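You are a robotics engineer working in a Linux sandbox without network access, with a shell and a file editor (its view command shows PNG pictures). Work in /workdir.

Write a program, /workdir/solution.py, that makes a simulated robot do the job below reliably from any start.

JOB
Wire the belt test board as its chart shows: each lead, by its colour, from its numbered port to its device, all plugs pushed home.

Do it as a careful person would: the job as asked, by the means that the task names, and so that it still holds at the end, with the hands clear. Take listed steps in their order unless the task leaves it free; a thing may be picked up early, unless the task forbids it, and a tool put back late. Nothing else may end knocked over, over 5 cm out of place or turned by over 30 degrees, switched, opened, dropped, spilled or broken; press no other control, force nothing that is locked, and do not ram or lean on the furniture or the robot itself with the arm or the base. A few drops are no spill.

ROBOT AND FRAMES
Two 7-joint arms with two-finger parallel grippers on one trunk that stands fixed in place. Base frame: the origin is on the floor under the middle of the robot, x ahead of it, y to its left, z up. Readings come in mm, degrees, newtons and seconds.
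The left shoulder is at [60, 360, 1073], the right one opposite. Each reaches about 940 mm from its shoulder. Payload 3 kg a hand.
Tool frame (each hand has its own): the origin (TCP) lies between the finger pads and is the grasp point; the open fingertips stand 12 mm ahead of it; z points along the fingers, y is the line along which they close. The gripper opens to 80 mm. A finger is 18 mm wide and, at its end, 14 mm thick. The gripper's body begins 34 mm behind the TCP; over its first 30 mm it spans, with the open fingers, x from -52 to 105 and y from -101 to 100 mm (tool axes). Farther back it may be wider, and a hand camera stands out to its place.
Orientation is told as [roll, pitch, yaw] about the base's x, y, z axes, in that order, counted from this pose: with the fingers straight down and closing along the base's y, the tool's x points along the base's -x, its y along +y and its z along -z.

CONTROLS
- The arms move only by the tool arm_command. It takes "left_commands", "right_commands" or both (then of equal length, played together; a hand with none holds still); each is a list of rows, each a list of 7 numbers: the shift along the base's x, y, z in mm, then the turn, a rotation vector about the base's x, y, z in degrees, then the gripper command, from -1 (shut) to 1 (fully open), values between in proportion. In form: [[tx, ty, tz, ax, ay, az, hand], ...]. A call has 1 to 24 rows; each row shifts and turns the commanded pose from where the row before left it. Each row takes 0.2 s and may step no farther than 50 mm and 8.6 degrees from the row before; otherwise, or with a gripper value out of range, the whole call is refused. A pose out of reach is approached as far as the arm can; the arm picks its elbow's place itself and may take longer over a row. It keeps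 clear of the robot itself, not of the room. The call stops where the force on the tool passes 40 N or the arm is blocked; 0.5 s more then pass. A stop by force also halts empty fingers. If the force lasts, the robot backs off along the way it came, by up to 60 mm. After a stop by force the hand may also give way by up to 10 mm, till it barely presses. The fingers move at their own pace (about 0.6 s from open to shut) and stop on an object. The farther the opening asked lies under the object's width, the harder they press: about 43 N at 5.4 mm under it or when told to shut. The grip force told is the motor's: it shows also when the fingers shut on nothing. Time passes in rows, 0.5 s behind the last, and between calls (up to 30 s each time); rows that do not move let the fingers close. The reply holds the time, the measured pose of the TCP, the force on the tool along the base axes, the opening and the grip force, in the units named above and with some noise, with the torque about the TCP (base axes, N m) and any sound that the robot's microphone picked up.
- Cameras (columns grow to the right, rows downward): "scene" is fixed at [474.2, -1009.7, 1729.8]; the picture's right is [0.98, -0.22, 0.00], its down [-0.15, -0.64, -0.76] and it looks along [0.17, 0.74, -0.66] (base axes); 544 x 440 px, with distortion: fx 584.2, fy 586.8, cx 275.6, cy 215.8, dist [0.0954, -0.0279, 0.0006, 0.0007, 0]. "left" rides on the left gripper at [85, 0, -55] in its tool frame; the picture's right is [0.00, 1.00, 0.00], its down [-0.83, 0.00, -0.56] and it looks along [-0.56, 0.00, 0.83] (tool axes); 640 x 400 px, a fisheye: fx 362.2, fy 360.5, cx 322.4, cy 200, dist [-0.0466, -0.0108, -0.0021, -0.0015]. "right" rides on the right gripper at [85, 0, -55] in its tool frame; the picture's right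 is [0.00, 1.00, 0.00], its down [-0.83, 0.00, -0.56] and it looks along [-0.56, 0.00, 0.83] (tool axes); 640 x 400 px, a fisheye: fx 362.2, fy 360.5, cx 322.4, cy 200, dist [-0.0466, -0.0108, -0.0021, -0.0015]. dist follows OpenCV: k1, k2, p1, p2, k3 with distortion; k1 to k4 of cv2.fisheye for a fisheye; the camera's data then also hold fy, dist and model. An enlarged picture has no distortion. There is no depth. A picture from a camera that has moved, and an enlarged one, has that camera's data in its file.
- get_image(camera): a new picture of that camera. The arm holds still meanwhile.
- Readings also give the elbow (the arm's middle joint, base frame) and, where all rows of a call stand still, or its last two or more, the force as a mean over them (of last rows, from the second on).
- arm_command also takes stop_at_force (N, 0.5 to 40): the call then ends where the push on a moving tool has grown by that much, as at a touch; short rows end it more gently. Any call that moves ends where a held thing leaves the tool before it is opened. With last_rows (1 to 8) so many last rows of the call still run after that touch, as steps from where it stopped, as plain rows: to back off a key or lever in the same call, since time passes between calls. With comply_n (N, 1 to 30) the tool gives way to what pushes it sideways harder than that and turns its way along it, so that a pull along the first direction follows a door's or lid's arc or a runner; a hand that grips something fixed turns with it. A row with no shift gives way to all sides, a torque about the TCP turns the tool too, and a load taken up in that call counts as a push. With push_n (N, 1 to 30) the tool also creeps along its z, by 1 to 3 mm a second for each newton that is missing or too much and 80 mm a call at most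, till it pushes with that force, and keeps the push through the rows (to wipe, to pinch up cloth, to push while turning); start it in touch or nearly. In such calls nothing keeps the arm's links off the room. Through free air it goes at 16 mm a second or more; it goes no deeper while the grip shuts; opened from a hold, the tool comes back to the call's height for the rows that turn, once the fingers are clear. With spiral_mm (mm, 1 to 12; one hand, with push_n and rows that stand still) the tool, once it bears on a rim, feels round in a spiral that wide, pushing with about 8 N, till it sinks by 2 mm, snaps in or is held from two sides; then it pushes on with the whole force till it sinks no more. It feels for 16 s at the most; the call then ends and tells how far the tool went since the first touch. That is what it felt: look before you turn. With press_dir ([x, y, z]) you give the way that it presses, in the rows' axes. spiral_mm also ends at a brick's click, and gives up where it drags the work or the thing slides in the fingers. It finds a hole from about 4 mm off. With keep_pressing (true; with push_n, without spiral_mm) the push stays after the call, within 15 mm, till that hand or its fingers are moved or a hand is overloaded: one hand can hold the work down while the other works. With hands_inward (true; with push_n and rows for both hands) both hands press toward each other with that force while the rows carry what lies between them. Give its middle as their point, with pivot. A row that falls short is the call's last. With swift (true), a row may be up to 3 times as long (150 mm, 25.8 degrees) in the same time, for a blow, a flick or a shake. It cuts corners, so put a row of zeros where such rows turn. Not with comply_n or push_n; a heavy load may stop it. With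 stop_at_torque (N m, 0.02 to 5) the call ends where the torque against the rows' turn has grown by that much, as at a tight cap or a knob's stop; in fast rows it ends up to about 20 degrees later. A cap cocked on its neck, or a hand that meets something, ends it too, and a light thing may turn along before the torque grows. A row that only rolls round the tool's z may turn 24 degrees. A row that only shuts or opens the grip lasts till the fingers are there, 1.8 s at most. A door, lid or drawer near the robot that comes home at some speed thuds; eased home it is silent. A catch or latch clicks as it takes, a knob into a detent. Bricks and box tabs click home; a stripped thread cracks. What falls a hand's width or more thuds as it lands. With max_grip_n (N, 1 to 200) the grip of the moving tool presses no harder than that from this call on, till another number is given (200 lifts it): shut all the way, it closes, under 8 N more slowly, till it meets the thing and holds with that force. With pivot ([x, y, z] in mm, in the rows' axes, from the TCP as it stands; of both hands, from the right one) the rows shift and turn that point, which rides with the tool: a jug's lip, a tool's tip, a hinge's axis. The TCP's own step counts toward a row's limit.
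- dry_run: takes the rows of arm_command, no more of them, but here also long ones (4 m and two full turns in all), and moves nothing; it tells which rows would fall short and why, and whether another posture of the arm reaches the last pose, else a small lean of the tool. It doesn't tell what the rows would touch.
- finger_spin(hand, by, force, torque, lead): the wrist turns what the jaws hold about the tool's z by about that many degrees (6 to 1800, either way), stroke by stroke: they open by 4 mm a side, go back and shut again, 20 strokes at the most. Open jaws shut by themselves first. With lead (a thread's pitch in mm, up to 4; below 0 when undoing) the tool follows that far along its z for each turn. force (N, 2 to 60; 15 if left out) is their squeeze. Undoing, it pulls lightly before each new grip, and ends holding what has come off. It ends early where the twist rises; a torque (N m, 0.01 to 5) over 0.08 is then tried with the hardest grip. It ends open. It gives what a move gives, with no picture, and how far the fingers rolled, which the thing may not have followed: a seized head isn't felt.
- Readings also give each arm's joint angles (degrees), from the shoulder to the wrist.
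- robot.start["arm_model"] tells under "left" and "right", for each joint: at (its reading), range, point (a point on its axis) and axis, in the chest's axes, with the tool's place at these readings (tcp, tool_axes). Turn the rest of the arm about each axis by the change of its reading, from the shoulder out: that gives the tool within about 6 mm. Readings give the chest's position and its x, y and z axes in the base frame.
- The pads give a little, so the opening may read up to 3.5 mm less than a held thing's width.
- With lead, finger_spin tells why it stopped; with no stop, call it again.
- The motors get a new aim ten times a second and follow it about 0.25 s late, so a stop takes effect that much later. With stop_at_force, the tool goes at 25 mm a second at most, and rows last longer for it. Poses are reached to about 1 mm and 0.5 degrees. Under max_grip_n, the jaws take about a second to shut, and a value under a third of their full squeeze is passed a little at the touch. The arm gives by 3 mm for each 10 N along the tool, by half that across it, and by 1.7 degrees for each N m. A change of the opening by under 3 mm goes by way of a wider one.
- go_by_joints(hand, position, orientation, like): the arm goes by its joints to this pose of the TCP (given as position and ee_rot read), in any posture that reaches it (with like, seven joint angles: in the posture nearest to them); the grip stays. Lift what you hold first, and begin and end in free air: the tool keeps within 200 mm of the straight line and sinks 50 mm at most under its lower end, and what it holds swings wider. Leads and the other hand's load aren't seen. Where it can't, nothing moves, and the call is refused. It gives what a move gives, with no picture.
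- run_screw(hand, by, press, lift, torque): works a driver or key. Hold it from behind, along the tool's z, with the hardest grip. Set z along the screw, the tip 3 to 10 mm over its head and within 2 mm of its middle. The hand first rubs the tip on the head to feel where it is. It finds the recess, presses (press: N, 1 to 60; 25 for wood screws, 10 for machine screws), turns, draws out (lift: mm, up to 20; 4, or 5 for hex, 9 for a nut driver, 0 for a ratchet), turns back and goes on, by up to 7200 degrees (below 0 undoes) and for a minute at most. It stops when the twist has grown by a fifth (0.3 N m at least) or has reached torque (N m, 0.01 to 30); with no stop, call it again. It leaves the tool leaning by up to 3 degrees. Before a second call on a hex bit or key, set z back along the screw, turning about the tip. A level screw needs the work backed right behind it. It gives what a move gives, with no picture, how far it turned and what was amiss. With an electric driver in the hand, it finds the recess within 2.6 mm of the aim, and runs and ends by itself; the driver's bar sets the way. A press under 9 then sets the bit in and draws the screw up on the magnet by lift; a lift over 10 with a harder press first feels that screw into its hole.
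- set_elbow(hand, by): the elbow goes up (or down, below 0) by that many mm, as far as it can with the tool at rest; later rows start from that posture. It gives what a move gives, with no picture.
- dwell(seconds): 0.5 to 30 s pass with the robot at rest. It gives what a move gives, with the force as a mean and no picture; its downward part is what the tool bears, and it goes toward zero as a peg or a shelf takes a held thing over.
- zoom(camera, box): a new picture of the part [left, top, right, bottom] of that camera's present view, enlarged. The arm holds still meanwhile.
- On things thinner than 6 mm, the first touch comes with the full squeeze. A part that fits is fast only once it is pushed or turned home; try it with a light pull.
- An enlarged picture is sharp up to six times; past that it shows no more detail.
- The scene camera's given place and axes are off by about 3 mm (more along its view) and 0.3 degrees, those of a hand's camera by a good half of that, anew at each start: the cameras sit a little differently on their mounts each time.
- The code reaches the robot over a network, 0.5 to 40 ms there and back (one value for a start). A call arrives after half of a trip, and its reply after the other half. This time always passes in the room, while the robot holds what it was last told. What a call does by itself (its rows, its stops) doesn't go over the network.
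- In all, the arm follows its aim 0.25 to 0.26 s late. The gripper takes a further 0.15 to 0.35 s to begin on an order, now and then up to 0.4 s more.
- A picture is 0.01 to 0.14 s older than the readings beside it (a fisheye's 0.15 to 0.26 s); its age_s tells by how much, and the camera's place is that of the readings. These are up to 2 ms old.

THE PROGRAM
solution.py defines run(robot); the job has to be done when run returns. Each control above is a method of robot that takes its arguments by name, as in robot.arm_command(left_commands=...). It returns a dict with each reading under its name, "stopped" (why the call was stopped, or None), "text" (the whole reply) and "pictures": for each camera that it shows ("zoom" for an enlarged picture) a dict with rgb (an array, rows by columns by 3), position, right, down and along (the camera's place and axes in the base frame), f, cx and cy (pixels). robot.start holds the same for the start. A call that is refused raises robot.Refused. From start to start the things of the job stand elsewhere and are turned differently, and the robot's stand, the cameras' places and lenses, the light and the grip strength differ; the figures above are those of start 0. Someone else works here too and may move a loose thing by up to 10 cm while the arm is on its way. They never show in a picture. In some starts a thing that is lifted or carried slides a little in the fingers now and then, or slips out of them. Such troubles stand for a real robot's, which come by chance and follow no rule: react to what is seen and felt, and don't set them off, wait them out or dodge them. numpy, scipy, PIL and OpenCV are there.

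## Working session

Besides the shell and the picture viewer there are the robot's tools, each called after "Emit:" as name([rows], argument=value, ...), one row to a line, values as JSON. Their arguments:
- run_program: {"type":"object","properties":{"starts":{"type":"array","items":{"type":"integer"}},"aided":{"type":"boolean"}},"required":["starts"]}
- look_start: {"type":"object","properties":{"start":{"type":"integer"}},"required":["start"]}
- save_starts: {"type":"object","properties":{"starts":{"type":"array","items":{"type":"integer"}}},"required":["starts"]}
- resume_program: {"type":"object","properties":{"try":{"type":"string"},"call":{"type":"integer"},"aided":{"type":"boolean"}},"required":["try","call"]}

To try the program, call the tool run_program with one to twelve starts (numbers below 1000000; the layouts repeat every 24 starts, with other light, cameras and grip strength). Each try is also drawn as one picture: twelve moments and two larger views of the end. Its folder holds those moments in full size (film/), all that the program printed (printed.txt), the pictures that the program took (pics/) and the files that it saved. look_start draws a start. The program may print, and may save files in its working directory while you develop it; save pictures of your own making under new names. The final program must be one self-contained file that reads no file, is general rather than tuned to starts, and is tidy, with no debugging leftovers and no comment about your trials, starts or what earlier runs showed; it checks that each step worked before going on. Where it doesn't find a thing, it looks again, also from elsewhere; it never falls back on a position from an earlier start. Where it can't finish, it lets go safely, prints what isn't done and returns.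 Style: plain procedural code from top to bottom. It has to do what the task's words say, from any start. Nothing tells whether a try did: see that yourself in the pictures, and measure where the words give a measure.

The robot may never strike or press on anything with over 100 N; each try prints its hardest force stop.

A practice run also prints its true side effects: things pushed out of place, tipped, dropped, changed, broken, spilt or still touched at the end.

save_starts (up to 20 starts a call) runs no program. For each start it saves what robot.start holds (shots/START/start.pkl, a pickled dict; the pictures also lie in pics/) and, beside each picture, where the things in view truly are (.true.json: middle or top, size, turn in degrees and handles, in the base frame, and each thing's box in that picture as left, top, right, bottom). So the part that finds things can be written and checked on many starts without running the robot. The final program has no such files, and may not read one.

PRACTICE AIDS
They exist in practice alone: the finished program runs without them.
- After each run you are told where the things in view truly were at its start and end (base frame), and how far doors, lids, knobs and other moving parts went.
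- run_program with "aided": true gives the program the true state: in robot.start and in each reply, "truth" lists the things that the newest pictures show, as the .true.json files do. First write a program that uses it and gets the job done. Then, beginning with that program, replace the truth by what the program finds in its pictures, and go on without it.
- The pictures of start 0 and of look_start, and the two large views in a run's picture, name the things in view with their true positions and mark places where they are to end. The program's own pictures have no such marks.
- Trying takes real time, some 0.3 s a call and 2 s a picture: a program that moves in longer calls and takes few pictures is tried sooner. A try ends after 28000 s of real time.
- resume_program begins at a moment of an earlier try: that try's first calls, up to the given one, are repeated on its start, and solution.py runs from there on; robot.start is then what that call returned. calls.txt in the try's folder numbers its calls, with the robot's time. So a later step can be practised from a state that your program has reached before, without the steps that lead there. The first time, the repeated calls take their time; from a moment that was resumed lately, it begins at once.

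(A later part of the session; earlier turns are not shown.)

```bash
    """Takes what the hand holds to a pose by a way so high that the lead's far plug just trails on the bench."""
    now, (now_yaw, _, _) = pose(job, hand)
    tops = [top - [0, 0, back] for top in plan.tops]
    midway = at_height((2 * now + tops[0]) / 3, 0.55 * TOW_Z)
    job.laid.append((colour, plan.spot))
    DEBUG("tow", plan.spot.round(), round(plan.cost, 1))
    return (haul(job, hand, [(at_height(now, CARRY_Z + 20), now_yaw, LEAN), (midway, (2 * now_yaw + yaw) / 3, LEAN + 8)])
            and haul(job, hand, [(top, yaw, TOW_LEAN) for top in tops], step=18.0)
            and haul(job, hand, [(place, yaw, LEAN)], step=20.0))


def bring(job, masks, plugs, grasp, place, yaw, hinge):
    """Takes the held plug to a pose; a lead that is loose is towed where dragging would shove its other plug."""
    hand, plug = grasp.hand, grasp.plug
    if grasp.errand.kind == "first" and pushes_other(plugs, plug, hinge)[0]:
        plan = tow_plan(job, masks, plugs, plug, hand, place[1], yaw)
        if plan.cost < NO_WAY:
            return tow(job, hand, plug.colour, plan, place, yaw, 0.0 if grasp.on_body else grasp.back)
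    return carry(job, hand, place, yaw)


def release(job, hand):
    """Opens the fingers and rises."""
    if job.grip[hand] < -0.95:
        set_gap(job, hand, max(gap(job, hand) + 12, 26))
    place, (yaw, lean, _) = pose(job, hand)
    if place[2] < LOOK_Z:
        move(job, hand, [(place + [0, 0, 12], yaw, lean), (at_height(place, LOOK_Z), yaw, lean)], step=25.0)


def let_go(job, hand):
    """Puts down what the hand holds, well inside the bench, and releases it."""
    place, (yaw, _, _) = pose(job, hand)
    if job.grip[hand] < -0.95 and gap(job, hand) > 0.8 and place[2] > 30:
        spot = np.array([np.clip(place[0], -215, -135 if place[2] > 45 else -40), place[1], place[2]])
        move(job, hand, [(spot, yaw, LEAN), (at_height(spot, min(place[2], 38)), yaw, LEAN)], step=20.0)
        lower(job, hand, GRASP_Z + 4)
    release(job, hand)


def pull_aside(job, masks, plugs, grasp):
    """Drags the lead by the held cable into a lane at the side of the bench, first away from its front edge."""
    hand = grasp.hand
    place, yaw = pull_target(masks, plugs, grasp)
    job.pulls[grasp.plug.colour] += 1
    now = pose(job, hand)[0]
    inward = np.clip(-150 - now[0], 0, None)
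    height = 38 + 0.6 * inward
    haul(job, hand, [(at_height(now, height), grasp.yaw, LEAN), (at_height(now, height) + [inward, 0, 0], grasp.yaw, LEAN),
                     (at_height(place, 38), yaw, LEAN)], step=18.0)
    let_go(job, hand)


def relay(job, masks, plugs, grasp):
    """Lays the held plug, or the plug at the end of the held cable, where a hand can take it to its socket."""
    hand, target = grasp.hand, relay_spot(job, masks, plugs, grasp)
    DEBUG("spot", target and (target[0].round(), target[1]))
    if target:
        spot, yaw = target
        hanging = 0.0 if grasp.on_body else grasp.back
        held = spot - grasp.back * heading(yaw)
        over = held + 0.8 * max(hanging - 30, 0) * heading(yaw)
        hinge = spot[None] - HALF_LEAD * heading(yaw)
        if bring(job, masks, plugs, grasp, at_height(over, max(CARRY_Z, hanging + 40)), yaw, hinge):
            haul(job, hand, [(at_height(over, max(hanging + 15, 60)), yaw, LEAN), (held + [0, 0, 20], yaw, LEAN)],
                 step=18.0)
        job.laid.append((grasp.plug.colour, spot))
    else:
        job.misses.append(grasp)
    let_go(job, hand)


def push(job, hand, spiral):
    """Pushes toward the board, feeling round for the hole. Returns whether a plug was heard to snap in."""
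    play(job, hand, [np.zeros(6)] * 3, push_n=PUSH_FORCE, press_dir=turn_z(job.board_yaw)[:, 0].tolist(), spiral_mm=spiral)
    return "snap" in job.reading["text"] or "click" in job.reading["text"]


def push_home(job, hand, mouth, lean):
    """Pushes the held plug into a socket; with the hand at mouth, its tip is at the hole. Returns whether it is home."""
    before = mouth - [5.0, 0, 0]
    if not (move(job, hand, [(at_height(before - [4.0, 0, 0], CARRY_Z - 8), 0.0, lean), (before, 0.0, lean)], step=12.0)
            and trim(job, hand, before, 0.0, lean)):
        return False
    snapped = push(job, hand, 4.0)
    DEBUG("push", (pose(job, hand)[0] - mouth).round(1), force(job, hand).round(1), job.reading["stopped"], snapped)
    return snapped and (pose(job, hand)[0] - mouth)[0] > PIN_LENGTH - 3


def ready_place(socket):
    """Where the hand waits with a plug for that socket."""
    return np.array([-68.0, socket, CARRY_Z])


def plug_in(job, hand, colour, socket):
    """Pushes the plug that the hand holds before a socket home and lets go. Returns whether it is home."""
    leans = np.array([lean for lean in LEAN + np.arange(-13.0, 15) if serves(job, hand, socket, lean)])
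    for _ in range(3):
        held = move(job, hand, [(ready_place(socket), 0.0, LEAN)], step=20.0, rest=SETTLE) and held_plug(job, hand, colour)
        if not held:
            break
        place, angles = pose(job, hand)
        middle, axis = held
        level = angles[1] - np.degrees(np.arcsin(axis[2]))
        lean = leans[np.abs(leans - level).argmin()]
        reach = tool_axes(0.0, lean) @ tool_axes(*angles).T @ (middle + PLUG_TIP * axis - place)
        if abs(lean - level) > 8 or reach[0] < PIN_LENGTH + 11:
            break
        if push_home(job, hand, np.array([0.0, socket, SOCKET_Z]) - reach, lean):
            job.plugged[colour].append(socket)
            release(job, hand)
            return True
        place, (yaw, lean, _) = pose(job, hand)
        drawn = np.array([-reach[0] - 8, place[1], place[2]])
        move(job, hand, [(drawn, yaw, lean), (at_height(drawn, CARRY_Z - 8), yaw, lean)], step=5.0)
    return False


def push_again(job, socket, short):
    """Takes a plug that stands short of home in its socket and pushes it in."""
    hand = server(job, socket)
    if take_seated(job, hand, socket, short):
        push(job, hand, 1.0)
        DEBUG("again", pose(job, hand)[0].round(1), force(job, hand).round(1), job.reading["stopped"])
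    release(job, hand)


def lay_anew(job, masks, plugs, colour):
    """Draws a begun lead's plug out again, tows the lead so that its other plug lies better, and plugs it back in."""
    socket = job.plugged[colour][0]
    hand = server(job, socket)
    plan = tow_plan(job, masks, plugs, Record(colour=colour, side=job.bends[colour]), hand, socket, 0.0)
    job.misses = [miss for miss in job.misses if miss.plug.colour != colour]
    if not take_seated(job, hand, socket):
        release(job, hand)
        return
    job.plugged[colour].clear()
    drawn = pose(job, hand)[0] - [PIN_LENGTH + 25, 0, 0]
    if not (haul(job, hand, [(drawn, 0.0, LEAN)], step=4.0) and tow(job, hand, colour, plan, ready_place(socket), 0.0)
            and plug_in(job, hand, colour, socket)):
        let_go(job, hand)


EOF
cat > src/g_run.py <<'EOF'
# ---------------------------------------------------------------- the job

def handle(job, masks, plugs, planned):
    """Makes a planned grasp and does its errand."""
    hand, colour = planned.hand, planned.plug.colour
    park(job, OTHER[hand])
    grasp = look_closer(job, masks, plugs, planned)
    DEBUG("closer", plan=(job, masks, plugs, grasp))
    if grasp is None or not take(job, grasp):
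        job.misses.append(grasp or planned)
        release(job, hand)
        return
    if grasp.errand.kind == "pull":
        pull_aside(job, masks, plugs, grasp)
        return
    if grasp.errand.kind == "first":
        job.bends[colour] = grasp.plug.side
    socket = grasp.errand.socket
    if grasp.direct and bring(job, masks, plugs, grasp, ready_place(socket), 0.0, folded_hinge(socket)):
        if plug_in(job, hand, colour, socket):
            return
        grasp.errand = Record(kind="second", socket=socket)
        grasp.plug.hinge = folded_hinge(socket)[0]
    if gap(job, hand) > 0.8:
        relay(job, masks, plugs, grasp)
    else:
        release(job, hand)


def all_home(job):
    """Looks closely at each plug and pushes in any that stands out. Returns whether all were home."""
    home = True
    for colour, socket in seated_plugs(job):
        short = short_of_home(job, colour, socket)
        if short is None:
            job.plugged[colour].remove(socket)
        elif short > HOME_WITHIN:
            push_again(job, socket, short)
        home &= short is not None and short <= HOME_WITHIN
    return home


def wire(job):
    """Handles one plug after another till all are home."""
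    hand, looks = "right", 0
    for _ in range(MOST_TURNS):
        if not any(open_sockets(job, colour) for colour in COLOURS):
            if all_home(job):
                return
            continue
        masks = survey(job, hand, SURVEY_SHIFTS[looks])
        plugs = [plug for colour in COLOURS for plug in loose_plugs(job, masks, colour)]
        colour, grasp = next_step(job, masks, plugs)
        DEBUG("plan", plan=(job, masks, plugs, grasp))
        if grasp:
            hand, looks = grasp.hand, 0
            handle(job, masks, plugs, grasp)
        elif colour and looks:
            looks = 0
            DEBUG("anew", colour)
            lay_anew(job, masks, plugs, colour)
        elif looks + 1 < len(SURVEY_SHIFTS):
            looks += 1
        else:
            raise GiveUp("no loose plug could be found and reached")
    raise GiveUp("not all plugs could be brought home")


def run(robot):
    job = new_job(robot)
    try:
        park(job, "right")
        locate_board(job)
        study_board(job)
        wire(job)
        print("All leads are wired as the chart shows, and all plugs were seen to be home.")
    except (GiveUp, robot.Refused) as trouble:
        print("Stopped:", trouble)
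        for colour in COLOURS:
            if len(job.plugged[colour]) < 2:
                print(f"Not done: {2 - len(job.plugged[colour])} of the {colour} lead's plugs.")
    for hand in HANDS:
        let_go(job, hand)
        park(job, hand)
    DEBUG("end", job.reading["t"])
EOF
python3 - <<'EOF'
p='/workdir/src/a_base.py'; s=open(p).read()
a=s.index("GRIP_AT = -7.0"); b=s.index("MOST_TURNS")
s=s[:a]+'''GRIP_BACK = 8.0
LEAN = 10.0
GRASP_Z = 14.0
LOOK_Z = 115.0
CARRY_Z = 88.0
TOW_Z = 430.0
TOW_LEAN = 30.0
HANG_BEHIND = 65.0
PUSH_FORCE = 20.0
HOME_WITHIN = 1.2
PULL_LANES = (-80.0, -178.0)
SURVEY_SHIFTS = (0.0, 70.0, -70.0, 130.0, -130.0)
RELAY_COST = 5.0
WORST_GRASP = 9.0
NO_WAY = 1000.0
'''+s[b:]
s=s.replace("{1: 585.0, -1: 720.0}","{1: 585.0, -1: 800.0}")
s=s.replace('''def at_height(''','''def direction(vectors):
    """The angle in which vectors point, seen from above."""
    return np.degrees(np.arctan2(vectors[..., 1], vectors[..., 0]))


def at_height(''')
s=s.replace("return np.degrees(np.arctan2(away[..., 1], away[..., 0])), np.linalg","return direction(away), np.linalg")
s=s.replace("misses=[], relays=[])","bends={colour: 1 for colour in COLOURS}, misses=[], laid=[])")
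open(p,'w').write(s)
p='/workdir/src/d_survey.py'; s=open(p).read()
a=s.index("def loose_plugs("); b=s.index("def plug_depth(")
s=s[:a]+'''def loose_plugs(job, masks, colour):
    """A lead's plugs that are still to be plugged in.

    Each comes with the distances along its cable, the hinge in the middle of the lead and the side to which
    the lead bends there."""
    count = len(open_sockets(job, colour))
    plugs = find_plugs(masks, colour, count) if count else []
    for plug in plugs:
        plug.distance = cable_distance(masks, colour, plug.place)
        off_middle = np.abs(plug.distance - HALF_LEAD)
        plug.hinge = MAP[off_middle <= off_middle.min() + 8].mean(0)
        ends = [other.place for other in plugs if other is not plug] or [MAP[masks[colour] > 0.4].mean(0)]
        plug.side = 1 if np.cross(plug.hinge - plug.place, ends[0] - plug.hinge)[2] < 0 else -1
    return plugs


'''+s[b:]
s=s.replace(", score=scores[k, j], seen=True)",", score=scores[k, j])")
s=s.replace("place + [-GRIP_AT, 0, PLUG_RADIUS - grasp_height(LEAN)]","place + [GRIP_BACK - 4, 0, PLUG_RADIUS - GRASP_Z]")
s=s.replace("LOOK_Z + 10]), 0.0, LEAN, rest=SETTLE)","LOOK_Z + 10]), 0.0, rest=SETTLE)")
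open(p,'w').write(s)
p='/workdir/dbg.py'; s=open(p).read()
s=s.replace('''        if p.seen: cv2.line(im,px(p.place),px(p.place+25*S.heading(p.yaw)),(255,255,255),2)
        else: cv2.circle(im,px(p.place),8,(255,255,255))
        cv2.putText(im,'%d'%(p.score*100),''','''        cv2.line(im,px(p.place),px(p.place+25*S.heading(p.yaw)),(255,255,255),2)
        cv2.putText(im,'%d%s'%(p.score*100,'L' if p.side>0 else 'R'),''')
s=s.replace("""'%s %s>%s %s c%.1f yaw %d l%d f%d w%d b%d at %d,%d'%(g.hand[0].upper(),g.plug.colour,'pull' if e.socket is None else round(e.socket),'direct' if g.direct else 'relay',g.cost,g.yaw,g.lean,g.flip,g.width,g.back,g.place[0],g.place[1])""","""'%s %s>%s %s c%.1f yaw %d s%d w%d b%d at %d,%d'%(g.hand[0].upper(),g.plug.colour,'pull' if e.kind=='pull' else round(e.socket),'direct' if g.direct else 'relay',g.cost,g.yaw,g.plug.side,g.width,g.back,g.place[0],g.place[1])""")
s=s.replace('''            out=f(**kw); s.n+=1
''','''            out=f(**kw); s.n+=1
            if out.get('stopped') and 'stop_at_force' not in kw and 'push_n' not in kw:
                h='left' if 'left_commands' in kw else 'right'
                DEBUG('STOP n%d'%s.n,out['stopped'][8:110],out[h+'_position'],out[h+'_ee_rot'])
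''')
s=s.replace("cv2.putText(im,'%d %s'%(N[0],t),(5,16)","cv2.putText(im,'%d %s'%(N[0],t),(85,16)")
open(p,'w').write(s)
EOF
./build.sh; cat > t9.py <<'EOF'
import sys,pickle,numpy as np,cv2,time
sys.path.insert(0,'/workdir'); import sol as S, dbg
from types import SimpleNamespace as R
S.DEBUG=lambda *a,**k: None
ims=[]
for f in sys.argv[1:]:
    st,m=pickle.load(open('runs/'+f+'.pkl','rb')); job=S.new_job(R(start=None)); vars(job).update({k:v for k,v in st.items() if k not in ('misses',)} if 'laid' not in st else st)
    masks={c:v.astype('f')/255 for c,v in m.items()}; t=time.time()
    plugs=[p for c in S.COLOURS for p in S.loose_plugs(job,masks,c)]
    c,g=S.next_step(job,masks,plugs); spot=None; x=''
    if g:
        if g.errand.kind=='pull': p,y=S.pull_target(masks,plugs,g); x=('pull',p.round(),round(y))
        else:
            if g.direct: end,yaw,h=g.errand.socket,0.0,S.folded_hinge(g.errand.socket)
            else: spot=S.relay_spot(job,masks,plugs,g); end,yaw,h=spot[0][1],spot[1],spot[0][None]-235*S.heading(spot[1])
            if g.errand.kind=='first' and S.pushes_other(plugs,g.plug,h)[0]:
                tp=S.tow_plan(job,masks,plugs,g.plug,g.hand,end,yaw); x=('tow',tp.spot[:2].round(),round(tp.cost,1),tp.tops[0][1])
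    im,tx=dbg.draw(job,masks,plugs,g,spot); print(f[4:],round(job.origin[1]),c[0] if c else c,tx,*x,'%.1fs'%(time.time()-t))
    ims.append(cv2.resize(im[:,80:],None,fx=.55,fy=.55,interpolation=cv2.INTER_AREA))
while len(ims)%3: ims.append(ims[0]*0)
cv2.imwrite('v/a.png',np.vstack([np.hstack(ims[i:i+3]) for i in range(0,len(ims),3)]))
EOF
python3 t9.py 017_start{0,7,9,18}/plan01 017_start{5,6,7,8,10}/plan03 015_start18/plan{03,06,07,09,12,21} 015_start13/plan{03,06,08,10,12} 015_start7/plan{03,08,10,13}
```

```text
start0/plan01 1 b R blue>pull relay c0.0 yaw 0 s-1 w14 b235 at -177,-417 pull [ -80. -657.   14.] 24 2.7s
start7/plan01 -51 b R blue>pull relay c0.1 yaw 66 s1 w14 b235 at -147,-375 pull [ -80. -586.   14.] 94 2.7s
start9/plan01 0 b R blue>pull relay c0.0 yaw 7 s1 w14 b235 at -106,-451 pull [ -80. -657.   14.] 17 2.3s
start18/plan01 100 g R green>pull relay c0.0 yaw 12 s1 w14 b235 at -105,-520 pull [ -80. -659.   14.] 22 2.2s
start5/plan03 50 p R purple>-255 direct c0.0 yaw -73 s1 w23 b8 at -149,-65 tow [-155.   55.] 0.1 84.94415557570326 1.9s
start6/plan03 -49 p R purple>-255 direct c0.3 yaw -77 s1 w29 b8 at -110,-51 tow [-155.   55.] 0.1 84.79172209976568 1.7s
start7/plan03 -51 p R purple>-255 direct c0.0 yaw -68 s1 w23 b8 at -172,-98 tow [-155.   55.] 0.1 85.15252259237562 2.1s
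start8/plan03 -1 p L purple>-255 relay c10.3 yaw -38 s1 w14 b110 at -104,44 spot -160,-128,-75 1.8s
start10/plan03 50 p R purple>-84 direct c1.4 yaw -71 s-1 w36 b8 at -156,35 tow [-145. -394.] 0.2 -424.0 2.0s
start18/plan03 100 p L purple>-84 direct c0.4 yaw -110 s1 w28 b8 at -204,-40 tow [-155.  206.] 0.7 236.0 2.2s
start18/plan06 100 o L orange>0 direct c0.0 yaw -95 s1 w23 b8 at -201,275 tow [-155.  310.] 0.2 340.0 1.6s
start18/plan07 100 o L orange>-345 relay c5.0 yaw 54 s-1 w23 b8 at -126,271 spot -160,-304,-75 1.5s
start18/plan09 100 y L yellow>84 relay c7.1 yaw -59 s1 w25 b65 at -101,299 spot -160,240,-105 1.5s
start18/plan12 100 b R blue>-42 relay c7.2 yaw 95 s1 w14 b101 at -74,-497 spot -160,192,75 tow [-155. -268.] 0.8 -235.21482129121057 1.0s
start18/plan21 100 g R green>42 relay c5.0 yaw -46 s1 w23 b8 at -23,-559 spot -172,-288,-90 tow [-145.  102.] 1001.3 67.0 0.6s
start13/plan03 0 p R purple>-255 direct c3.0 yaw -77 s1 w47 b8 at -117,8 tow [-155.   55.] 0.1 85.06408446273804 2.1s
start13/plan06 0 o L orange>0 direct c0.0 yaw -71 s1 w23 b8 at -194,249 tow [-155.  310.] 0.1 340.0 1.8s
start13/plan08 0 o R orange>-345 direct c0.0 yaw 74 s-1 w23 b8 at -150,117 1.2s
start13/plan10 0 y R yellow>-175 direct c0.0 yaw 37 s1 w23 b8 at -119,128 1.2s
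start13/plan12 0 g R green>42 relay c5.8 yaw 90 s1 w14 b38 at -175,-461 spot -160,160,75 tow [-155. -300.] 1.1 -267.21482129121057 0.8s
start7/plan03 -51 p R purple>-255 direct c0.0 yaw -68 s1 w23 b8 at -172,-99 tow [-155.   55.] 0.1 85.36858990786101 2.4s
start7/plan08 -51 y L yellow>84 relay c6.4 yaw -59 s1 w19 b47 at -102,242 spot -160,160,-90 1.9s
start7/plan10 -51 y L yellow>84 direct c1.4 yaw -47 s1 w36 b8 at -93,202 tow [-155.  394.] 0.1 424.0 1.2s
start7/plan13 -51 g R green>335 relay c5.8 yaw 65 s-1 w14 b38 at -165,-486 spot -160,176,75 tow [-175. -264.] 0.8 -231.21482129121057 0.9s
```

```bash
cd /workdir; ls; wc -l src/*; cat build.sh mk.sh; cat src/a_base.py
```

```text
__pycache__
at.py
build.sh
dbg.py
dev.py
ex
exp.sh
lay.py
lg.py
m1.py
m2.py
m3.py
m4.py
m5.py
mk.sh
mont.py
ms.py
multi.py
pics
pl.py
runs
sheet.py
shots
sol.py
solution.py
src
src_v1
src_v2
start0
t1.py
t2.py
t3.py
t4.py
t5.py
t6.py
t7.py
t8.py
t9.py
tchart.py
tfit.py
v
  252 src/a_base.py
   66 src/b_board.py
  180 src/c_calib.py
  222 src/d_survey.py
  332 src/e_plan.py
  248 src/f_handle.py
   85 src/g_run.py
 1385 total
#!/bin/bash
cd /workdir; cat src/*.py > sol.py
#!/bin/bash
# mk.sh [resume.pkl [step]]
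cd /workdir; ./build.sh; (echo "import sys; sys.path.insert(0,'/workdir')"; cat sol.py; cat <<EOF


import dbg, pickle
_run = run
RESUME = "$1"
def run(robot):
    robot = dbg.Spy(robot)
    if not RESUME:
        return _run(robot)
    job = new_job(robot)
    state = pickle.load(open('/workdir/' + RESUME, 'rb'))[0]
    state.pop('reading', None)
    vars(job).update(state)
    ${2:-pass}
    try:
        wire(job)
    except GiveUp as e:
        print(e)
    for hand in HANDS:
        let_go(job, hand); park(job, hand)
    DEBUG("end", job.reading["t"])
EOF
) > solution.py
"""Wires the belt test board as its chart shows.

The program finds the board, calibrates the hand cameras on its sockets and reads the chart.
From then on it works in the board frame: origin on the bench under the middle port, x into the
board, y to the left, z up. Lengths are in mm, angles in degrees.
"""
from itertools import product
from types import SimpleNamespace as Record

import cv2
import numpy as np
from scipy import ndimage, optimize
from scipy.spatial.transform import Rotation

HANDS = ("left", "right")
SIDE = {"left": 1, "right": -1}
OTHER = {"left": "right", "right": "left"}
SHOULDER = np.array([60.0, 360.0, 1073.0])
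ARM_LENGTH = 700.0
WRIST_RANGE = (-195.0, 112.0)
SETTLE = 5

# The leads' colours, as hue and saturation.
SHADES = {"orange": (21, 0.76), "yellow": (51, 0.77), "green": (135, 0.58), "blue": (221, 0.69),
          "purple": (266, 0.50)}
COLOURS = tuple(SHADES)

# The board.
PORTS = 5
PORT_PITCH = 42.0
SOCKET_Z = 52.0
HOLE_RADIUS = 4.4
LABEL_Z = (12.5, 32.5)
FACE_STEP = 0.5
BOX_HEIGHT = 90.0
BENCH_DEPTH = 254
BENCH_SIDE = 600
HAND_ROOM = {1: 585.0, -1: 800.0}

# A plug, by distance from its middle toward its tip.
PLUG_RADIUS = 7.5
PLUG_TIP = 25.5
PIN_LENGTH = 11.0
PLUG_OUTLINE = ((3.7, 7.5), (-21.5, 7.5), (-25.5, 4.9), (-25.6, 4.1), (-35.5, 3.0))
CABLE_RADIUS = 2.2
HALF_LEAD = 235.0
SEATED_X = PIN_LENGTH - PLUG_TIP

# Handling.
GRIP_BACK = 8.0
LEAN = 10.0
GRASP_Z = 14.0
LOOK_Z = 115.0
CARRY_Z = 88.0
TOW_Z = 430.0
TOW_LEAN = 30.0
HANG_BEHIND = 65.0
PUSH_FORCE = 20.0
HOME_WITHIN = 1.2
PULL_LANES = (-80.0, -178.0)
SURVEY_SHIFTS = (0.0, 70.0, -70.0, 130.0, -130.0)
RELAY_COST = 5.0
WORST_GRASP = 9.0
NO_WAY = 1000.0
MOST_TURNS = 45


from dbg import DEBUG


class GiveUp(Exception):
    """The job can't go on."""


# ---------------------------------------------------------------- geometry

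def unit(v):
    return v / np.linalg.norm(v, axis=-1, keepdims=True)


def wrap(angle):
    return (angle + 180.0) % 360.0 - 180.0


def heading(yaw):
    """The level unit vector at that angle."""
    a = np.radians(yaw)
    return np.stack([np.cos(a), np.sin(a), np.zeros_like(a)], -1)


def direction(vectors):
    """The angle in which vectors point, seen from above."""
    return np.degrees(np.arctan2(vectors[..., 1], vectors[..., 0]))


def at_height(place, z):
    return np.array([place[0], place[1], z], float)


def turn_z(yaw):
    return Rotation.from_euler("z", yaw, degrees=True).as_matrix()


def tool_axes(yaw, lean, roll=0.0):
    """The tool's axes as columns. The hand faces along yaw and leans back by lean."""
    turn = Rotation.from_euler("xyz", [roll, -lean, yaw], degrees=True)
    return turn.as_matrix() @ np.diag([-1.0, 1.0, -1.0])


def project(pic, points):
    """Pixels of points in a hand camera's picture."""
    q = (np.asarray(points, float) - pic.position) @ pic.axes.T
    if pic.dist is None:
        scale = 1.0 / np.maximum(q[..., 2], 1e-3)
    else:
        r = np.hypot(q[..., 0], q[..., 1]) + 1e-9
        t = np.arctan2(r, q[..., 2])
        scale = t * np.polyval([*pic.dist[::-1], 1.0], np.minimum(t, 1.1) ** 2) / r
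    return q[..., :2] * scale[..., None] * pic.focal + pic.centre


def rays(pic, pixels):
    """Unit lines of sight through pixels."""
    xy = (np.asarray(pixels, float) - pic.centre) / pic.focal
    r = np.linalg.norm(xy, axis=-1, keepdims=True) + 1e-9
    t = np.arctan(r)
    if pic.dist is not None:
        for _ in range(20):
            t = r / np.polyval([*pic.dist[::-1], 1.0], np.minimum(t, 1.1) ** 2)
    return np.concatenate([xy / r * np.sin(t), np.cos(t)], -1) @ pic.axes


def sample(image, pixels):
    """The image's values at a 2D array of pixels; zero outside it."""
    uv = np.clip(pixels, -9999, 9999).astype(np.float32)
    return cv2.remap(image, uv[..., 0], uv[..., 1], cv2.INTER_LINEAR)


def face_points(ys, zs):
    """A grid of points on the board's front plane, a row for each z."""
    y, z = np.meshgrid(ys, zs)
    return np.stack([np.zeros_like(y), y, z], -1)


def likeness(a, b):
    """The correlation of two arrays."""
    a, b = a - a.mean(), b - b.mean()
    return float((a * b).sum() / (np.linalg.norm(a) * np.linalg.norm(b) + 1e-9))


# ---------------------------------------------------------------- arms and cameras

def new_job(robot):
    """All that the program knows. Until the board is found, its frame is the base frame."""
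    return Record(robot=robot, reading=robot.start, origin=np.zeros(3), board_yaw=0.0, wiring=None,
                  grip={hand: 1.0 for hand in HANDS}, mount={hand: np.zeros(6) for hand in HANDS}, white={},
                  plugged={colour: [] for colour in COLOURS}, pulls={colour: 0 for colour in COLOURS},
                  bends={colour: 1 for colour in COLOURS}, misses=[], laid=[])


def to_board(job, point):
    return (np.asarray(point, float) - job.origin) @ turn_z(job.board_yaw)


def bearing(job, hand, place):
    """The direction of a place from the hand's shoulder, and its level distance."""
    away = (place - to_board(job, SHOULDER * [1, SIDE[hand], 1]))[..., :2]
    return direction(away), np.linalg.norm(away, axis=-1)


def pose(job, hand):
    """The hand's place and its (yaw, lean, roll); the yaw is counted on past half a turn with the wrist."""
    place = to_board(job, job.reading[hand + "_position"])
    roll, pitch, yaw = job.reading[hand + "_ee_rot"]
    wound = SIDE[hand] * job.reading[hand + "_joint angles"][6] + bearing(job, hand, place)[0]
    return place, np.array([wound + wrap(yaw - job.board_yaw - wound), -pitch, roll])


def force(job, hand):
    return np.array(job.reading[hand + "_force"]) @ turn_z(job.board_yaw)


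def gap(job, hand):
    return job.reading[hand + "_finger_gap"]


def play(job, hand, steps, **options):
    """Plays steps (shift and turn, board axes). Returns whether they ran to their end."""
    to_base = turn_z(job.board_yaw)
    rows = [[*map(float, to_base @ s[:3]), *map(float, to_base @ s[3:]), job.grip[hand]]
            for s in np.asarray(steps, float)]
    for first in range(0, len(rows), 24):
        job.reading = job.robot.arm_command(**{hand + "_commands": rows[first:first + 24]}, **options)
        if job.reading["stopped"]:
            return False
    return True


def steps_through(job, hand, waypoints, step):
    """Steps from the hand's pose through waypoints (place, yaw, lean)."""
    place, angles = pose(job, hand)
    steps = []
    for target, yaw, lean in waypoints:
        shift, turn = target - place, np.array([yaw, lean, 0.0]) - angles
        count = int(max(1, np.ceil(np.linalg.norm(shift) / step),
                        np.ceil(np.abs(turn).sum() / min(8.0, 3.0 + step / 7))))
        for i in range(count):
            change = tool_axes(*(angles + turn * (i + 1) / count)) @ tool_axes(*(angles + turn * i / count)).T
            steps.append([*(shift / count), *Rotation.from_matrix(change).as_rotvec(degrees=True)])
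        place, angles = place + shift, angles + turn
    return steps


def move(job, hand, waypoints, step=45.0, rest=0, **options):
    """Goes through waypoints, then stands still for rest rows. Returns whether it got there."""
    return play(job, hand, steps_through(job, hand, waypoints, step) + [np.zeros(6)] * rest, **options)


def trim(job, hand, place, yaw, lean, within=0.35):
    """Takes out what a move has left of its error."""
    for _ in range(4):
        now, angles = pose(job, hand)
        if np.linalg.norm(place - now) < within and np.abs(angles - [yaw, lean, 0]).max() < 0.35:
            break
        if not move(job, hand, [(place, yaw, lean)], step=10.0):
            return False
    return True


def placed(job, shot, mount):
    """A picture from the robot with its camera in the board frame, corrected by mount."""
    axes = np.array([shot["right"], shot["down"], shot["along"]], float) @ turn_z(job.board_yaw)
    return Record(rgb=shot["rgb"], grey=shot.get("grey"), position=to_board(job, shot["position"]) + mount[:3] @ axes,
                  axes=Rotation.from_rotvec(mount[3:], degrees=True).as_matrix() @ axes,
                  focal=np.array([shot["f"], shot.get("fy", shot["f"])]),
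                  centre=np.array([shot["cx"], shot["cy"]]),
                  dist=shot["dist"] if shot.get("model") == "fisheye" else None)


def shoot(job, hand, box=None):
    """A new picture as the robot gives it, enlarged if a box is named."""
    if box is None:
        shot = job.robot.get_image(camera=hand)["pictures"][hand]
    else:
        shot = job.robot.zoom(camera=hand, box=[int(b) for b in box])["pictures"]["zoom"]
    return dict(shot, hand=hand, grey=shot["rgb"].astype(np.float32).mean(-1))


def look(job, hand, box=None):
    return placed(job, shoot(job, hand, box), job.mount[hand])
```

```bash
cd /workdir; cat src/e_plan.py
```

```text
# ---------------------------------------------------------------- where a hand can go

def wound_yaw(job, hand, places, yaws):
    """The yaws, counted on so that the wrist is nearest to the middle of its range."""
    middle = bearing(job, hand, places)[0] + SIDE[hand] * np.mean(WRIST_RANGE)
    return middle + wrap(yaws - middle)


def within_reach(job, hand, places, yaws, lean=LEAN):
    """Whether the arm can take these poses in its ordinary posture."""
    fingers = heading(yaws) * np.sin(np.radians(lean)) - np.array([0, 0, np.cos(np.radians(lean))])
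    out = places - to_board(job, SHOULDER * [1, SIDE[hand], 1])
    wrist = out - 207 * fingers - 88 * unit(out - fingers * (out * fingers).sum(-1, keepdims=True))
    twist = SIDE[hand] * (wound_yaw(job, hand, places, yaws) - bearing(job, hand, places)[0])
    return (np.linalg.norm(wrist, axis=-1) < ARM_LENGTH) & (twist > WRIST_RANGE[0]) & (twist < WRIST_RANGE[1])


def serves(job, hand, socket, lean=LEAN):
    """Whether the hand can push a plug home in that socket."""
    return within_reach(job, hand, np.array([-12.0, socket, SOCKET_Z + 6]), 0.0, lean)


def server(job, socket):
    """The hand whose shoulder is nearer to a socket."""
    return min(HANDS, key=lambda hand: bearing(job, hand, np.array([0.0, socket, 0]))[1])


def hand_points(places, yaws, widths):
    """Points on the underside of the hand at these poses and openings."""
    parts = [(*patch([-13, 13], np.linspace(-90, 90, 13)), 33), (*patch([-20, 0, 20], [-105, -92, 92, 105]), 45),
             (*patch([30, 52], [-14, 0, 14]), 45), (*patch([-70, -88, -105], [-22, 0, 22]), 42),
             (*patch([-9, 9], [-27, 27]), 25), (*patch([-9, 9], [-15.5, -1, 1, 15.5]), -12)]
    ahead, aside = (np.concatenate([part[k] for part in parts]).astype(float) for k in (0, 1))
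    up = np.concatenate([np.full(len(part[0]), float(part[2])) for part in parts])
    aside = aside + np.sign(aside) * (up < 30) * np.reshape(widths, (-1, 1)) / 2
    cos, sin = np.cos(np.radians(LEAN)), np.sin(np.radians(LEAN))
    return spread(places, yaws, ahead * cos - up * sin, aside) + np.outer(ahead * sin + up * cos, [0, 0, 1])


def is_clear(job, places, yaws, widths=30.0):
    """Whether the hand keeps off the board, the plugs in it and the cable right behind them."""
    x, y, z = np.moveaxis(hand_points(places, yaws, widths), -1, 0)
    ys = [socket.y for socket in job.sockets]
    beyond = np.maximum(min(ys) - y, y - max(ys))
    clash = (beyond < 55) & ((x > 25) | (x > -5) & (z < BOX_HEIGHT)) | (beyond < 75) & (x > -11) & (z < 8)
    clash |= (y > HAND_ROOM[1]) | (y < -HAND_ROOM[-1])
    behind = np.clip(-50 - x, 0, None)
    low = (behind < 40) & (z < SOCKET_Z + PLUG_RADIUS + 4 - 0.7 * behind)
    for _, socket in seated_plugs(job):
        clash |= low & (np.abs(y - socket) < PLUG_RADIUS + 6 + 0.4 * behind)
    return ~clash.any(1)


# ---------------------------------------------------------------- choosing a grasp

def plug_map(plugs):
    """Where these plugs lie, their bare ends included."""
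    filled = np.zeros(MAP.shape[:2], bool)
    for plug in plugs:
        for along, radius in (((-24.0, PLUG_TIP - PIN_LENGTH), PLUG_RADIUS), ((0.0, PLUG_TIP), 4.0)):
            shape = patch(np.arange(*along, 0.5), np.arange(-radius, radius, 0.5))
            filled[cell(spread(plug.place, plug.yaw, *shape))] = True
    return filled


def clutter_map(masks, plugs):
    """What lies on the bench: 1 for cable and 3 for plugs."""
    return np.where(plug_map(plugs), np.float32(3), np.max(list(masks.values()), 0))


def holds(plug, errand):
    """Where to hold a plug's body or cable for an errand: places, yaws and distances back from its middle."""
    back = np.array([] if errand.kind == "pull" else [GRIP_BACK, GRIP_BACK + 4, GRIP_BACK - 4])
    places, yaws = plug.place - back[:, None] * heading(plug.yaw), np.full(len(back), plug.yaw)
    points, distance = MAP[np.isfinite(plug.distance)], plug.distance[np.isfinite(plug.distance)]
    for along in {"pull": range(125, 256, 10), "first": range(38, 111, 9), "second": ()}[errand.kind]:
        ring = points[np.abs(distance - along) < 1.5]
        while len(ring):
            here = np.linalg.norm(ring - ring[0], axis=1) < 7
            near = (np.linalg.norm(points - ring[here].mean(0), axis=1) < 11) & (np.abs(distance - along) < 14)
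            ring = ring[~here]
            if 50 < near.sum() < 185:
                offsets = points[near] - points[near].mean(0)
                line = np.linalg.svd(offsets, full_matrices=False)[2][0]
                line *= -np.sign((offsets @ line) @ distance[near]) or 1
                for turn in (0, 180) if errand.kind == "pull" else (0,):
                    places = np.vstack([places, points[near].mean(0)])
                    yaws, back = np.append(yaws, direction(line) + turn), np.append(back, along)
    return places, yaws, back


def grasps(job, masks, plugs, plug, errand):
    """Ways to take hold of a plug or its cable, with what they cost in risk, as a record of arrays."""
    clutter = clutter_map(masks, plugs)
    places, yaws, back = holds(plug, errand)
    k, skew, shift = (grid.ravel() for grid in np.meshgrid(
        np.arange(len(back)), [0, 15, -15, 30, -30, 43, -43, 57, -57], [0, 3, -3, 8, -8, 17, -17]))
    on_body = back[k] < 20
    radius = np.where(on_body, PLUG_RADIUS, CABLE_RADIUS + 0.8)
    width = 2 * (10 * np.tan(np.radians(np.abs(skew))) + radius / np.cos(np.radians(skew)) + 4 + np.abs(shift))
    fits = (width <= 80) & ~(on_body & (np.abs(skew) > 45))
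    k, skew, shift, on_body, width = (a[fits] for a in (k, skew, shift, on_body, width))
    yaw = yaws[k] + skew
    place = places[k] + shift[:, None] * heading(yaw + 90) + [0, 0, GRASP_Z]

    ahead, aside = patch(np.arange(-10.0, 11, 2.5), np.arange(-1.0, 17, 2.5))
    under = sum(clutter[cell(spread(place, yaw, ahead, side * (aside + width[:, None] / 2)))].sum(1)
                for side in (1, -1))
    ahead, aside = patch(np.arange(-9.0, 10, 3), np.linspace(-0.5, 0.5, 21))
    between = cell(spread(place, yaw, ahead, aside * width[:, None]))
    own = np.abs(ndimage.minimum_filter(plug.distance, 5)[between] - back[k, None]) < 25 + np.abs(skew[:, None]) / 2
    own |= on_body[:, None] & ndimage.maximum_filter(plug_map([plug]), 3)[between]
    own &= ~plug_map([other for other in plugs if other is not plug])[between]
    caught = (clutter[between] * ~own).sum(1) * width / 40
    cost = 0.22 * under + 0.6 * caught + (skew / 25) ** 2 + np.abs(shift) / 9
    cost += np.clip(-place[:, 0] - (BENCH_DEPTH - 15), 0, None) + NO_WAY * ~is_clear(job, place, yaw, width)
    for miss in job.misses:
        if miss.plug.colour == plug.colour:
            apart = np.linalg.norm(place - miss.place, axis=1)
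            cost += 2.0 * ((np.abs(wrap(yaw - miss.yaw)) < 25) & (apart < 14))
            cost += 2.5 * ((apart < 35) & (on_body == miss.on_body))
    return Record(place=place, yaw=yaw, width=width, back=back[k], on_body=on_body, cost=cost)


def pull_facing(plugs, plug, places, yaws, side):
    """The hand's yaw at the end of a pull to that side, with the lead's plugs trailing straight behind it."""
    trailing = np.mean([other.place for other in plugs if other.colour == plug.colour], 0) - places
    return yaws + wrap(-90.0 * side - direction(trailing))


def best_grasp(job, ways, plugs, plug, errand, hand):
    """The hand's cheapest grasp for an errand. A direct grasp takes a plug to its socket without laying it down."""
    yaw = wound_yaw(job, hand, ways.place, ways.yaw)
    if errand.kind == "pull":
        direct = np.zeros(len(yaw), bool)
        facing = pull_facing(plugs, plug, ways.place, yaw, errand.side)
        cost = np.abs(ways.back - HALF_LEAD) / 25 + np.clip(np.abs(facing) - 95, 0, None) / 5
    else:
        direct = ways.on_body & serves(job, hand, errand.socket)
        cost = np.where(ways.on_body, np.abs(ways.back - GRIP_BACK) / 5, ways.back / 45)
        cost += np.where(direct, 0, RELAY_COST) + np.clip(np.abs(yaw) - 110, 0, None) / 40
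    cost += ways.cost + NO_WAY * ~within_reach(job, hand, ways.place, yaw)
    if not len(cost):
        return Record(cost=NO_WAY)
    k = cost.argmin()
    return Record(cost=cost[k], plug=plug, errand=errand, hand=hand, direct=direct[k], place=ways.place[k],
                  yaw=yaw[k], width=ways.width[k], back=ways.back[k], on_body=ways.on_body[k])


# ---------------------------------------------------------------- choosing where things go

def crowding(masks, plugs, colour, spots, yaws):
    """The cost of laying a plug at these spots, from the other leads that lie there."""
    clutter = clutter_map({**masks, colour: 0 * masks[colour]}, [plug for plug in plugs if plug.colour != colour])
    around = spread(spots, yaws, *patch([-18.0, 4.0], [-16.0, 0, 16]))
    return 45 * cv2.GaussianBlur(clutter, (0, 0), 10)[cell(around)].mean(1)


def used_before(job, colour, spots):
    """How often a plug of that lead has been laid near these spots."""
    return sum(np.linalg.norm(spots - place, axis=1) < 35 for own, place in job.laid if own == colour)


def pushes_other(plugs, plug, hinges):
    """Whether the lead's other plug would be shoved away if its hinge were dragged to these places."""
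    others = [other.place for other in plugs if other.colour == plug.colour and other is not plug]
    if not others:
        return np.ones(len(hinges), bool)
    way = plug.hinge + np.linspace(0, 1, 12)[:, None, None] * (hinges - plug.hinge)
    return np.linalg.norm((way - others[0])[..., :2], axis=-1).min(0) < 0.8 * np.linalg.norm(plug.hinge - others[0])


def tow_plan(job, masks, plugs, plug, hand, y, yaw):
    """How to tow a lead whose held plug is bound for y and yaw, so that its other plug comes to lie well.

    With the held plug toward the board the lead folds to the side to which it bends of itself;
    otherwise it is laid out straight."""
    folded = yaw == 0
    x, span, side = (grid.ravel() for grid in np.meshgrid(
        np.arange(-175.0, -124, 10), np.arange(150.0, 461, 10), [1, -1] if folded else [-np.sign(yaw)]))
    spot = np.stack([x, y + side * span, np.full_like(x, GRASP_Z)], -1)
    rest = spot.copy()
    rest[:, 1] = y + side * np.maximum(span, 260)
    top = spot + HANG_BEHIND * heading(yaw) + [0, 0, TOW_Z - GRASP_Z]
    tops = [top + np.outer(side, [0, step, 0]) for step in (30, -70)]
    cost = np.abs(x + 150) / 40 + np.abs(span - (310 if folded else 440)) / 50 + 8.0 * (side != plug.side) * folded
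    cost += crowding(masks, plugs, plug.colour, rest, 60.0 * side) + 2.0 * used_before(job, plug.colour, rest)
    cost += 3.0 * ~is_clear(job, rest, 60.0 * side)
    cost += NO_WAY * ~(within_reach(job, hand, tops[0], yaw, TOW_LEAN) & within_reach(job, hand, tops[1], yaw, TOW_LEAN)
                       & (np.abs(tops[0][:, 1]) < HAND_ROOM[1] - 110))
    k = cost.argmin()
    return Record(cost=cost[k], spot=rest[k], tops=[top[k] for top in tops])


def relay_spot(job, masks, plugs, grasp):
    """Where to lay a plug down so that a hand can take it to its socket: its place and yaw, or None."""
    plug = grasp.plug
    x, y, yaw = (grid.ravel() for grid in np.meshgrid(
        np.arange(-208.0, -111, 12), np.arange(-432.0, 433, 16), np.arange(-105.0, 106, 15)))
    spot = np.stack([x, y, np.full_like(x, GRASP_Z)], -1)
    held = spot - grasp.back * heading(yaw)
    slack = np.array([8 + grasp.back / 5, 0, 0])
    good = within_reach(job, grasp.hand, held, yaw) & (held[:, 0] > 14 - BENCH_DEPTH)
    good &= np.any([serves(job, hand, grasp.errand.socket) & within_reach(job, hand, spot + slack, yaw - 15)
                    & within_reach(job, hand, spot + slack, yaw + 15) for hand in HANDS], 0)
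    good[good] = is_clear(job, held[good], yaw[good])
    if not good.any():
        return None
    spot, yaw = spot[good], yaw[good]
    cost = np.abs(spot[:, 0] + 165) / 40 + np.abs(spot[:, 1] - grasp.errand.socket) / 300
    cost += sum(2.0 * ~is_clear(job, spot + slack, yaw + turn) for turn in (-20, 20))
    cost += crowding(masks, plugs, plug.colour, spot, yaw) + 2.0 * used_before(job, plug.colour, spot)
    hinge = spot - HALF_LEAD * heading(yaw)
    cost += np.clip(np.abs(hinge[:, 0] + 150) - 75, 0, None) / 15
    for socket in job.plugged[plug.colour]:
        span = np.linalg.norm(hinge[:, :2] - [-50.0, socket], axis=1)
        cost += np.clip(span - 190, 0, None) / 15 + np.clip(150 - span, 0, None) / 60
        cost += np.clip(1.5 - np.abs(spot[:, 1] - socket) / 50, 0, None)
    if not job.plugged[plug.colour]:
        cost += np.linalg.norm(hinge - plug.hinge, axis=1) / 120 + 2.0 * pushes_other(plugs, plug, hinge)
    return spot[cost.argmin()], yaw[cost.argmin()]


def pull_target(masks, plugs, grasp):
    """Where to take a pinched cable so that its lead lies straight in a free lane at the side: place and yaw."""
    plug, side = grasp.plug, grasp.errand.side
    own = np.array([other.place for other in plugs if other.colour == plug.colour])
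    others = all_but(masks, plug.colour) * (side * MAP[..., 1] > grasp.errand.limit - 30)
    lane = min(PULL_LANES, key=lambda x: others[np.abs(MAP[..., 0] - x) < 45].sum() / 8 + abs(x - own[:, 0].mean()))
    length = np.linalg.norm(own - grasp.place, axis=1).max()
    out = min(grasp.errand.limit + 30 + length, HAND_ROOM[side] - 110)
    aside = np.clip(plug.place[0] - own[:, 0].mean(), -22, 22) * (grasp.back < HALF_LEAD - 25)
    return np.array([lane + aside, side * out, GRASP_Z]), pull_facing(plugs, plug, grasp.place, grasp.yaw, side)


# ---------------------------------------------------------------- choosing what to do

def loop_limit(job, colour, side):
    """How far to that side the lead's loop claims the bench once it is plugged in."""
    return max(side * y for y in job.wiring[colour]) + 45


def pull_errand(job, colour, side):
    """The errand to pull a lead to its side, past the loops of as many others as there is room for."""
    limits = [loop_limit(job, other, side) for other in COLOURS if other != colour and open_sockets(job, other)]
    limits = [limit for limit in limits if limit + HALF_LEAD + 140 < HAND_ROOM[side]]
    return Record(kind="pull", side=side, limit=max(limits)) if limits and job.pulls[colour] < 3 else None


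def leads_in_way(job, masks, colour):
    """The untouched leads on which this one's loop would come to lie, each with the errand that clears it or None."""
    y = MAP[0, :, 1]
    claimed = (y < loop_limit(job, colour, 1) - 15) & (-y < loop_limit(job, colour, -1) - 15)
    found = {}
    for other in COLOURS:
        amount = (masks[other] > 0.5).sum(0)
        if other != colour and not job.plugged[other] and amount[claimed].sum() > 60:
            middle = y @ amount / amount.sum()
            errand = abs(middle) > 170 and pull_errand(job, other, int(np.sign(middle)))
            found[other] = errand if errand and errand.limit >= loop_limit(job, colour, errand.side) else None
    return found


def lead_cost(job, masks, plugs, colour):
    """How unwise it is to wire this lead next. A begun lead comes first; then one that lies on top and in front."""
    cost = 2.0 * sum(miss.plug.colour == colour for miss in job.misses)
    if job.plugged[colour]:
        return cost - 60
    cost += 3.0 * min(times_covered(masks[colour]), 3) - 10.0 * (colour in [own for own, _ in job.laid[-1:]])
    cost += np.mean([plug.place[0] for plug in plugs if plug.colour == colour]) / 50
    return cost + sum(4 if errand else 30 for errand in leads_in_way(job, masks, colour).values())


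def cheapest(options):
    """Of grasps, each with an extra cost, the cheapest that is possible, or None."""
    options = [(grasp.cost + extra, grasp) for grasp, extra in options if grasp.cost < NO_WAY]
    return min(options, key=lambda option: option[0])[1] if options else None


def pull_grasp(job, masks, plugs, colour):
    """The grasp that clears another lead out of this one's way, or None."""
    errands = leads_in_way(job, masks, colour)
    options = []
    for plug in plugs:
        errand = errands.get(plug.colour)
        if errand:
            hand = "left" if errand.side > 0 else "right"
            options.append((best_grasp(job, grasps(job, masks, plugs, plug, errand), plugs, plug, errand, hand),
                            4 * times_covered(masks[plug.colour]) - errand.side * plug.hinge[1] / 100))
    return cheapest(options)


def folded_hinge(socket):
    """Where a lead's hinge lies when one plug is in that socket."""
    return np.array([[-HALF_LEAD, socket, 0.0]])


def wiring_grasp(job, masks, plugs, colour):
    """The grasp that best brings one of this lead's plugs toward one of its sockets, or None."""
    kind = "second" if job.plugged[colour] else "first"
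    options = []
    for plug in (plug for plug in plugs if plug.colour == colour):
        ways = grasps(job, masks, plugs, plug, Record(kind=kind))
        for socket, hand in product(open_sockets(job, colour), HANDS):
            grasp = best_grasp(job, ways, plugs, plug, Record(kind=kind, socket=socket), hand)
            extra = 0.0
            if kind == "first" and grasp.cost < NO_WAY:
                taker = hand if serves(job, hand, socket) else OTHER[hand]
                if not grasp.direct or pushes_other(plugs, plug, folded_hinge(socket))[0]:
                    extra = min(tow_plan(job, masks, plugs, plug, taker, socket, 0.0).cost, 9)
                else:
                    other = next(other for other in plugs if other.colour == colour and other is not plug)
                    extra = 4.0 * (abs(other.place[1] - socket) > 2 * HALF_LEAD - 40)
            options.append((grasp, extra))
    return cheapest(options)


def next_step(job, masks, plugs):
    """The lead to work on now and the grasp to make. Without a grasp, the begun lead has to be laid anew."""
    colours = [colour for colour in COLOURS
               if len(job.plugged[colour]) == 1 or any(plug.colour == colour for plug in plugs)]
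    DEBUG("leads", {c[0]: round(float(lead_cost(job, masks, plugs, c)), 1) for c in colours})
    for colour in sorted(colours, key=lambda colour: lead_cost(job, masks, plugs, colour)):
        if job.plugged[colour]:
            grasp = wiring_grasp(job, masks, plugs, colour)
            return colour, grasp if grasp and grasp.cost < RELAY_COST * (not grasp.direct) + WORST_GRASP else None
        grasp = pull_grasp(job, masks, plugs, colour) or wiring_grasp(job, masks, plugs, colour)
        if grasp:
            return grasp.plug.colour, grasp
    return None, None
```

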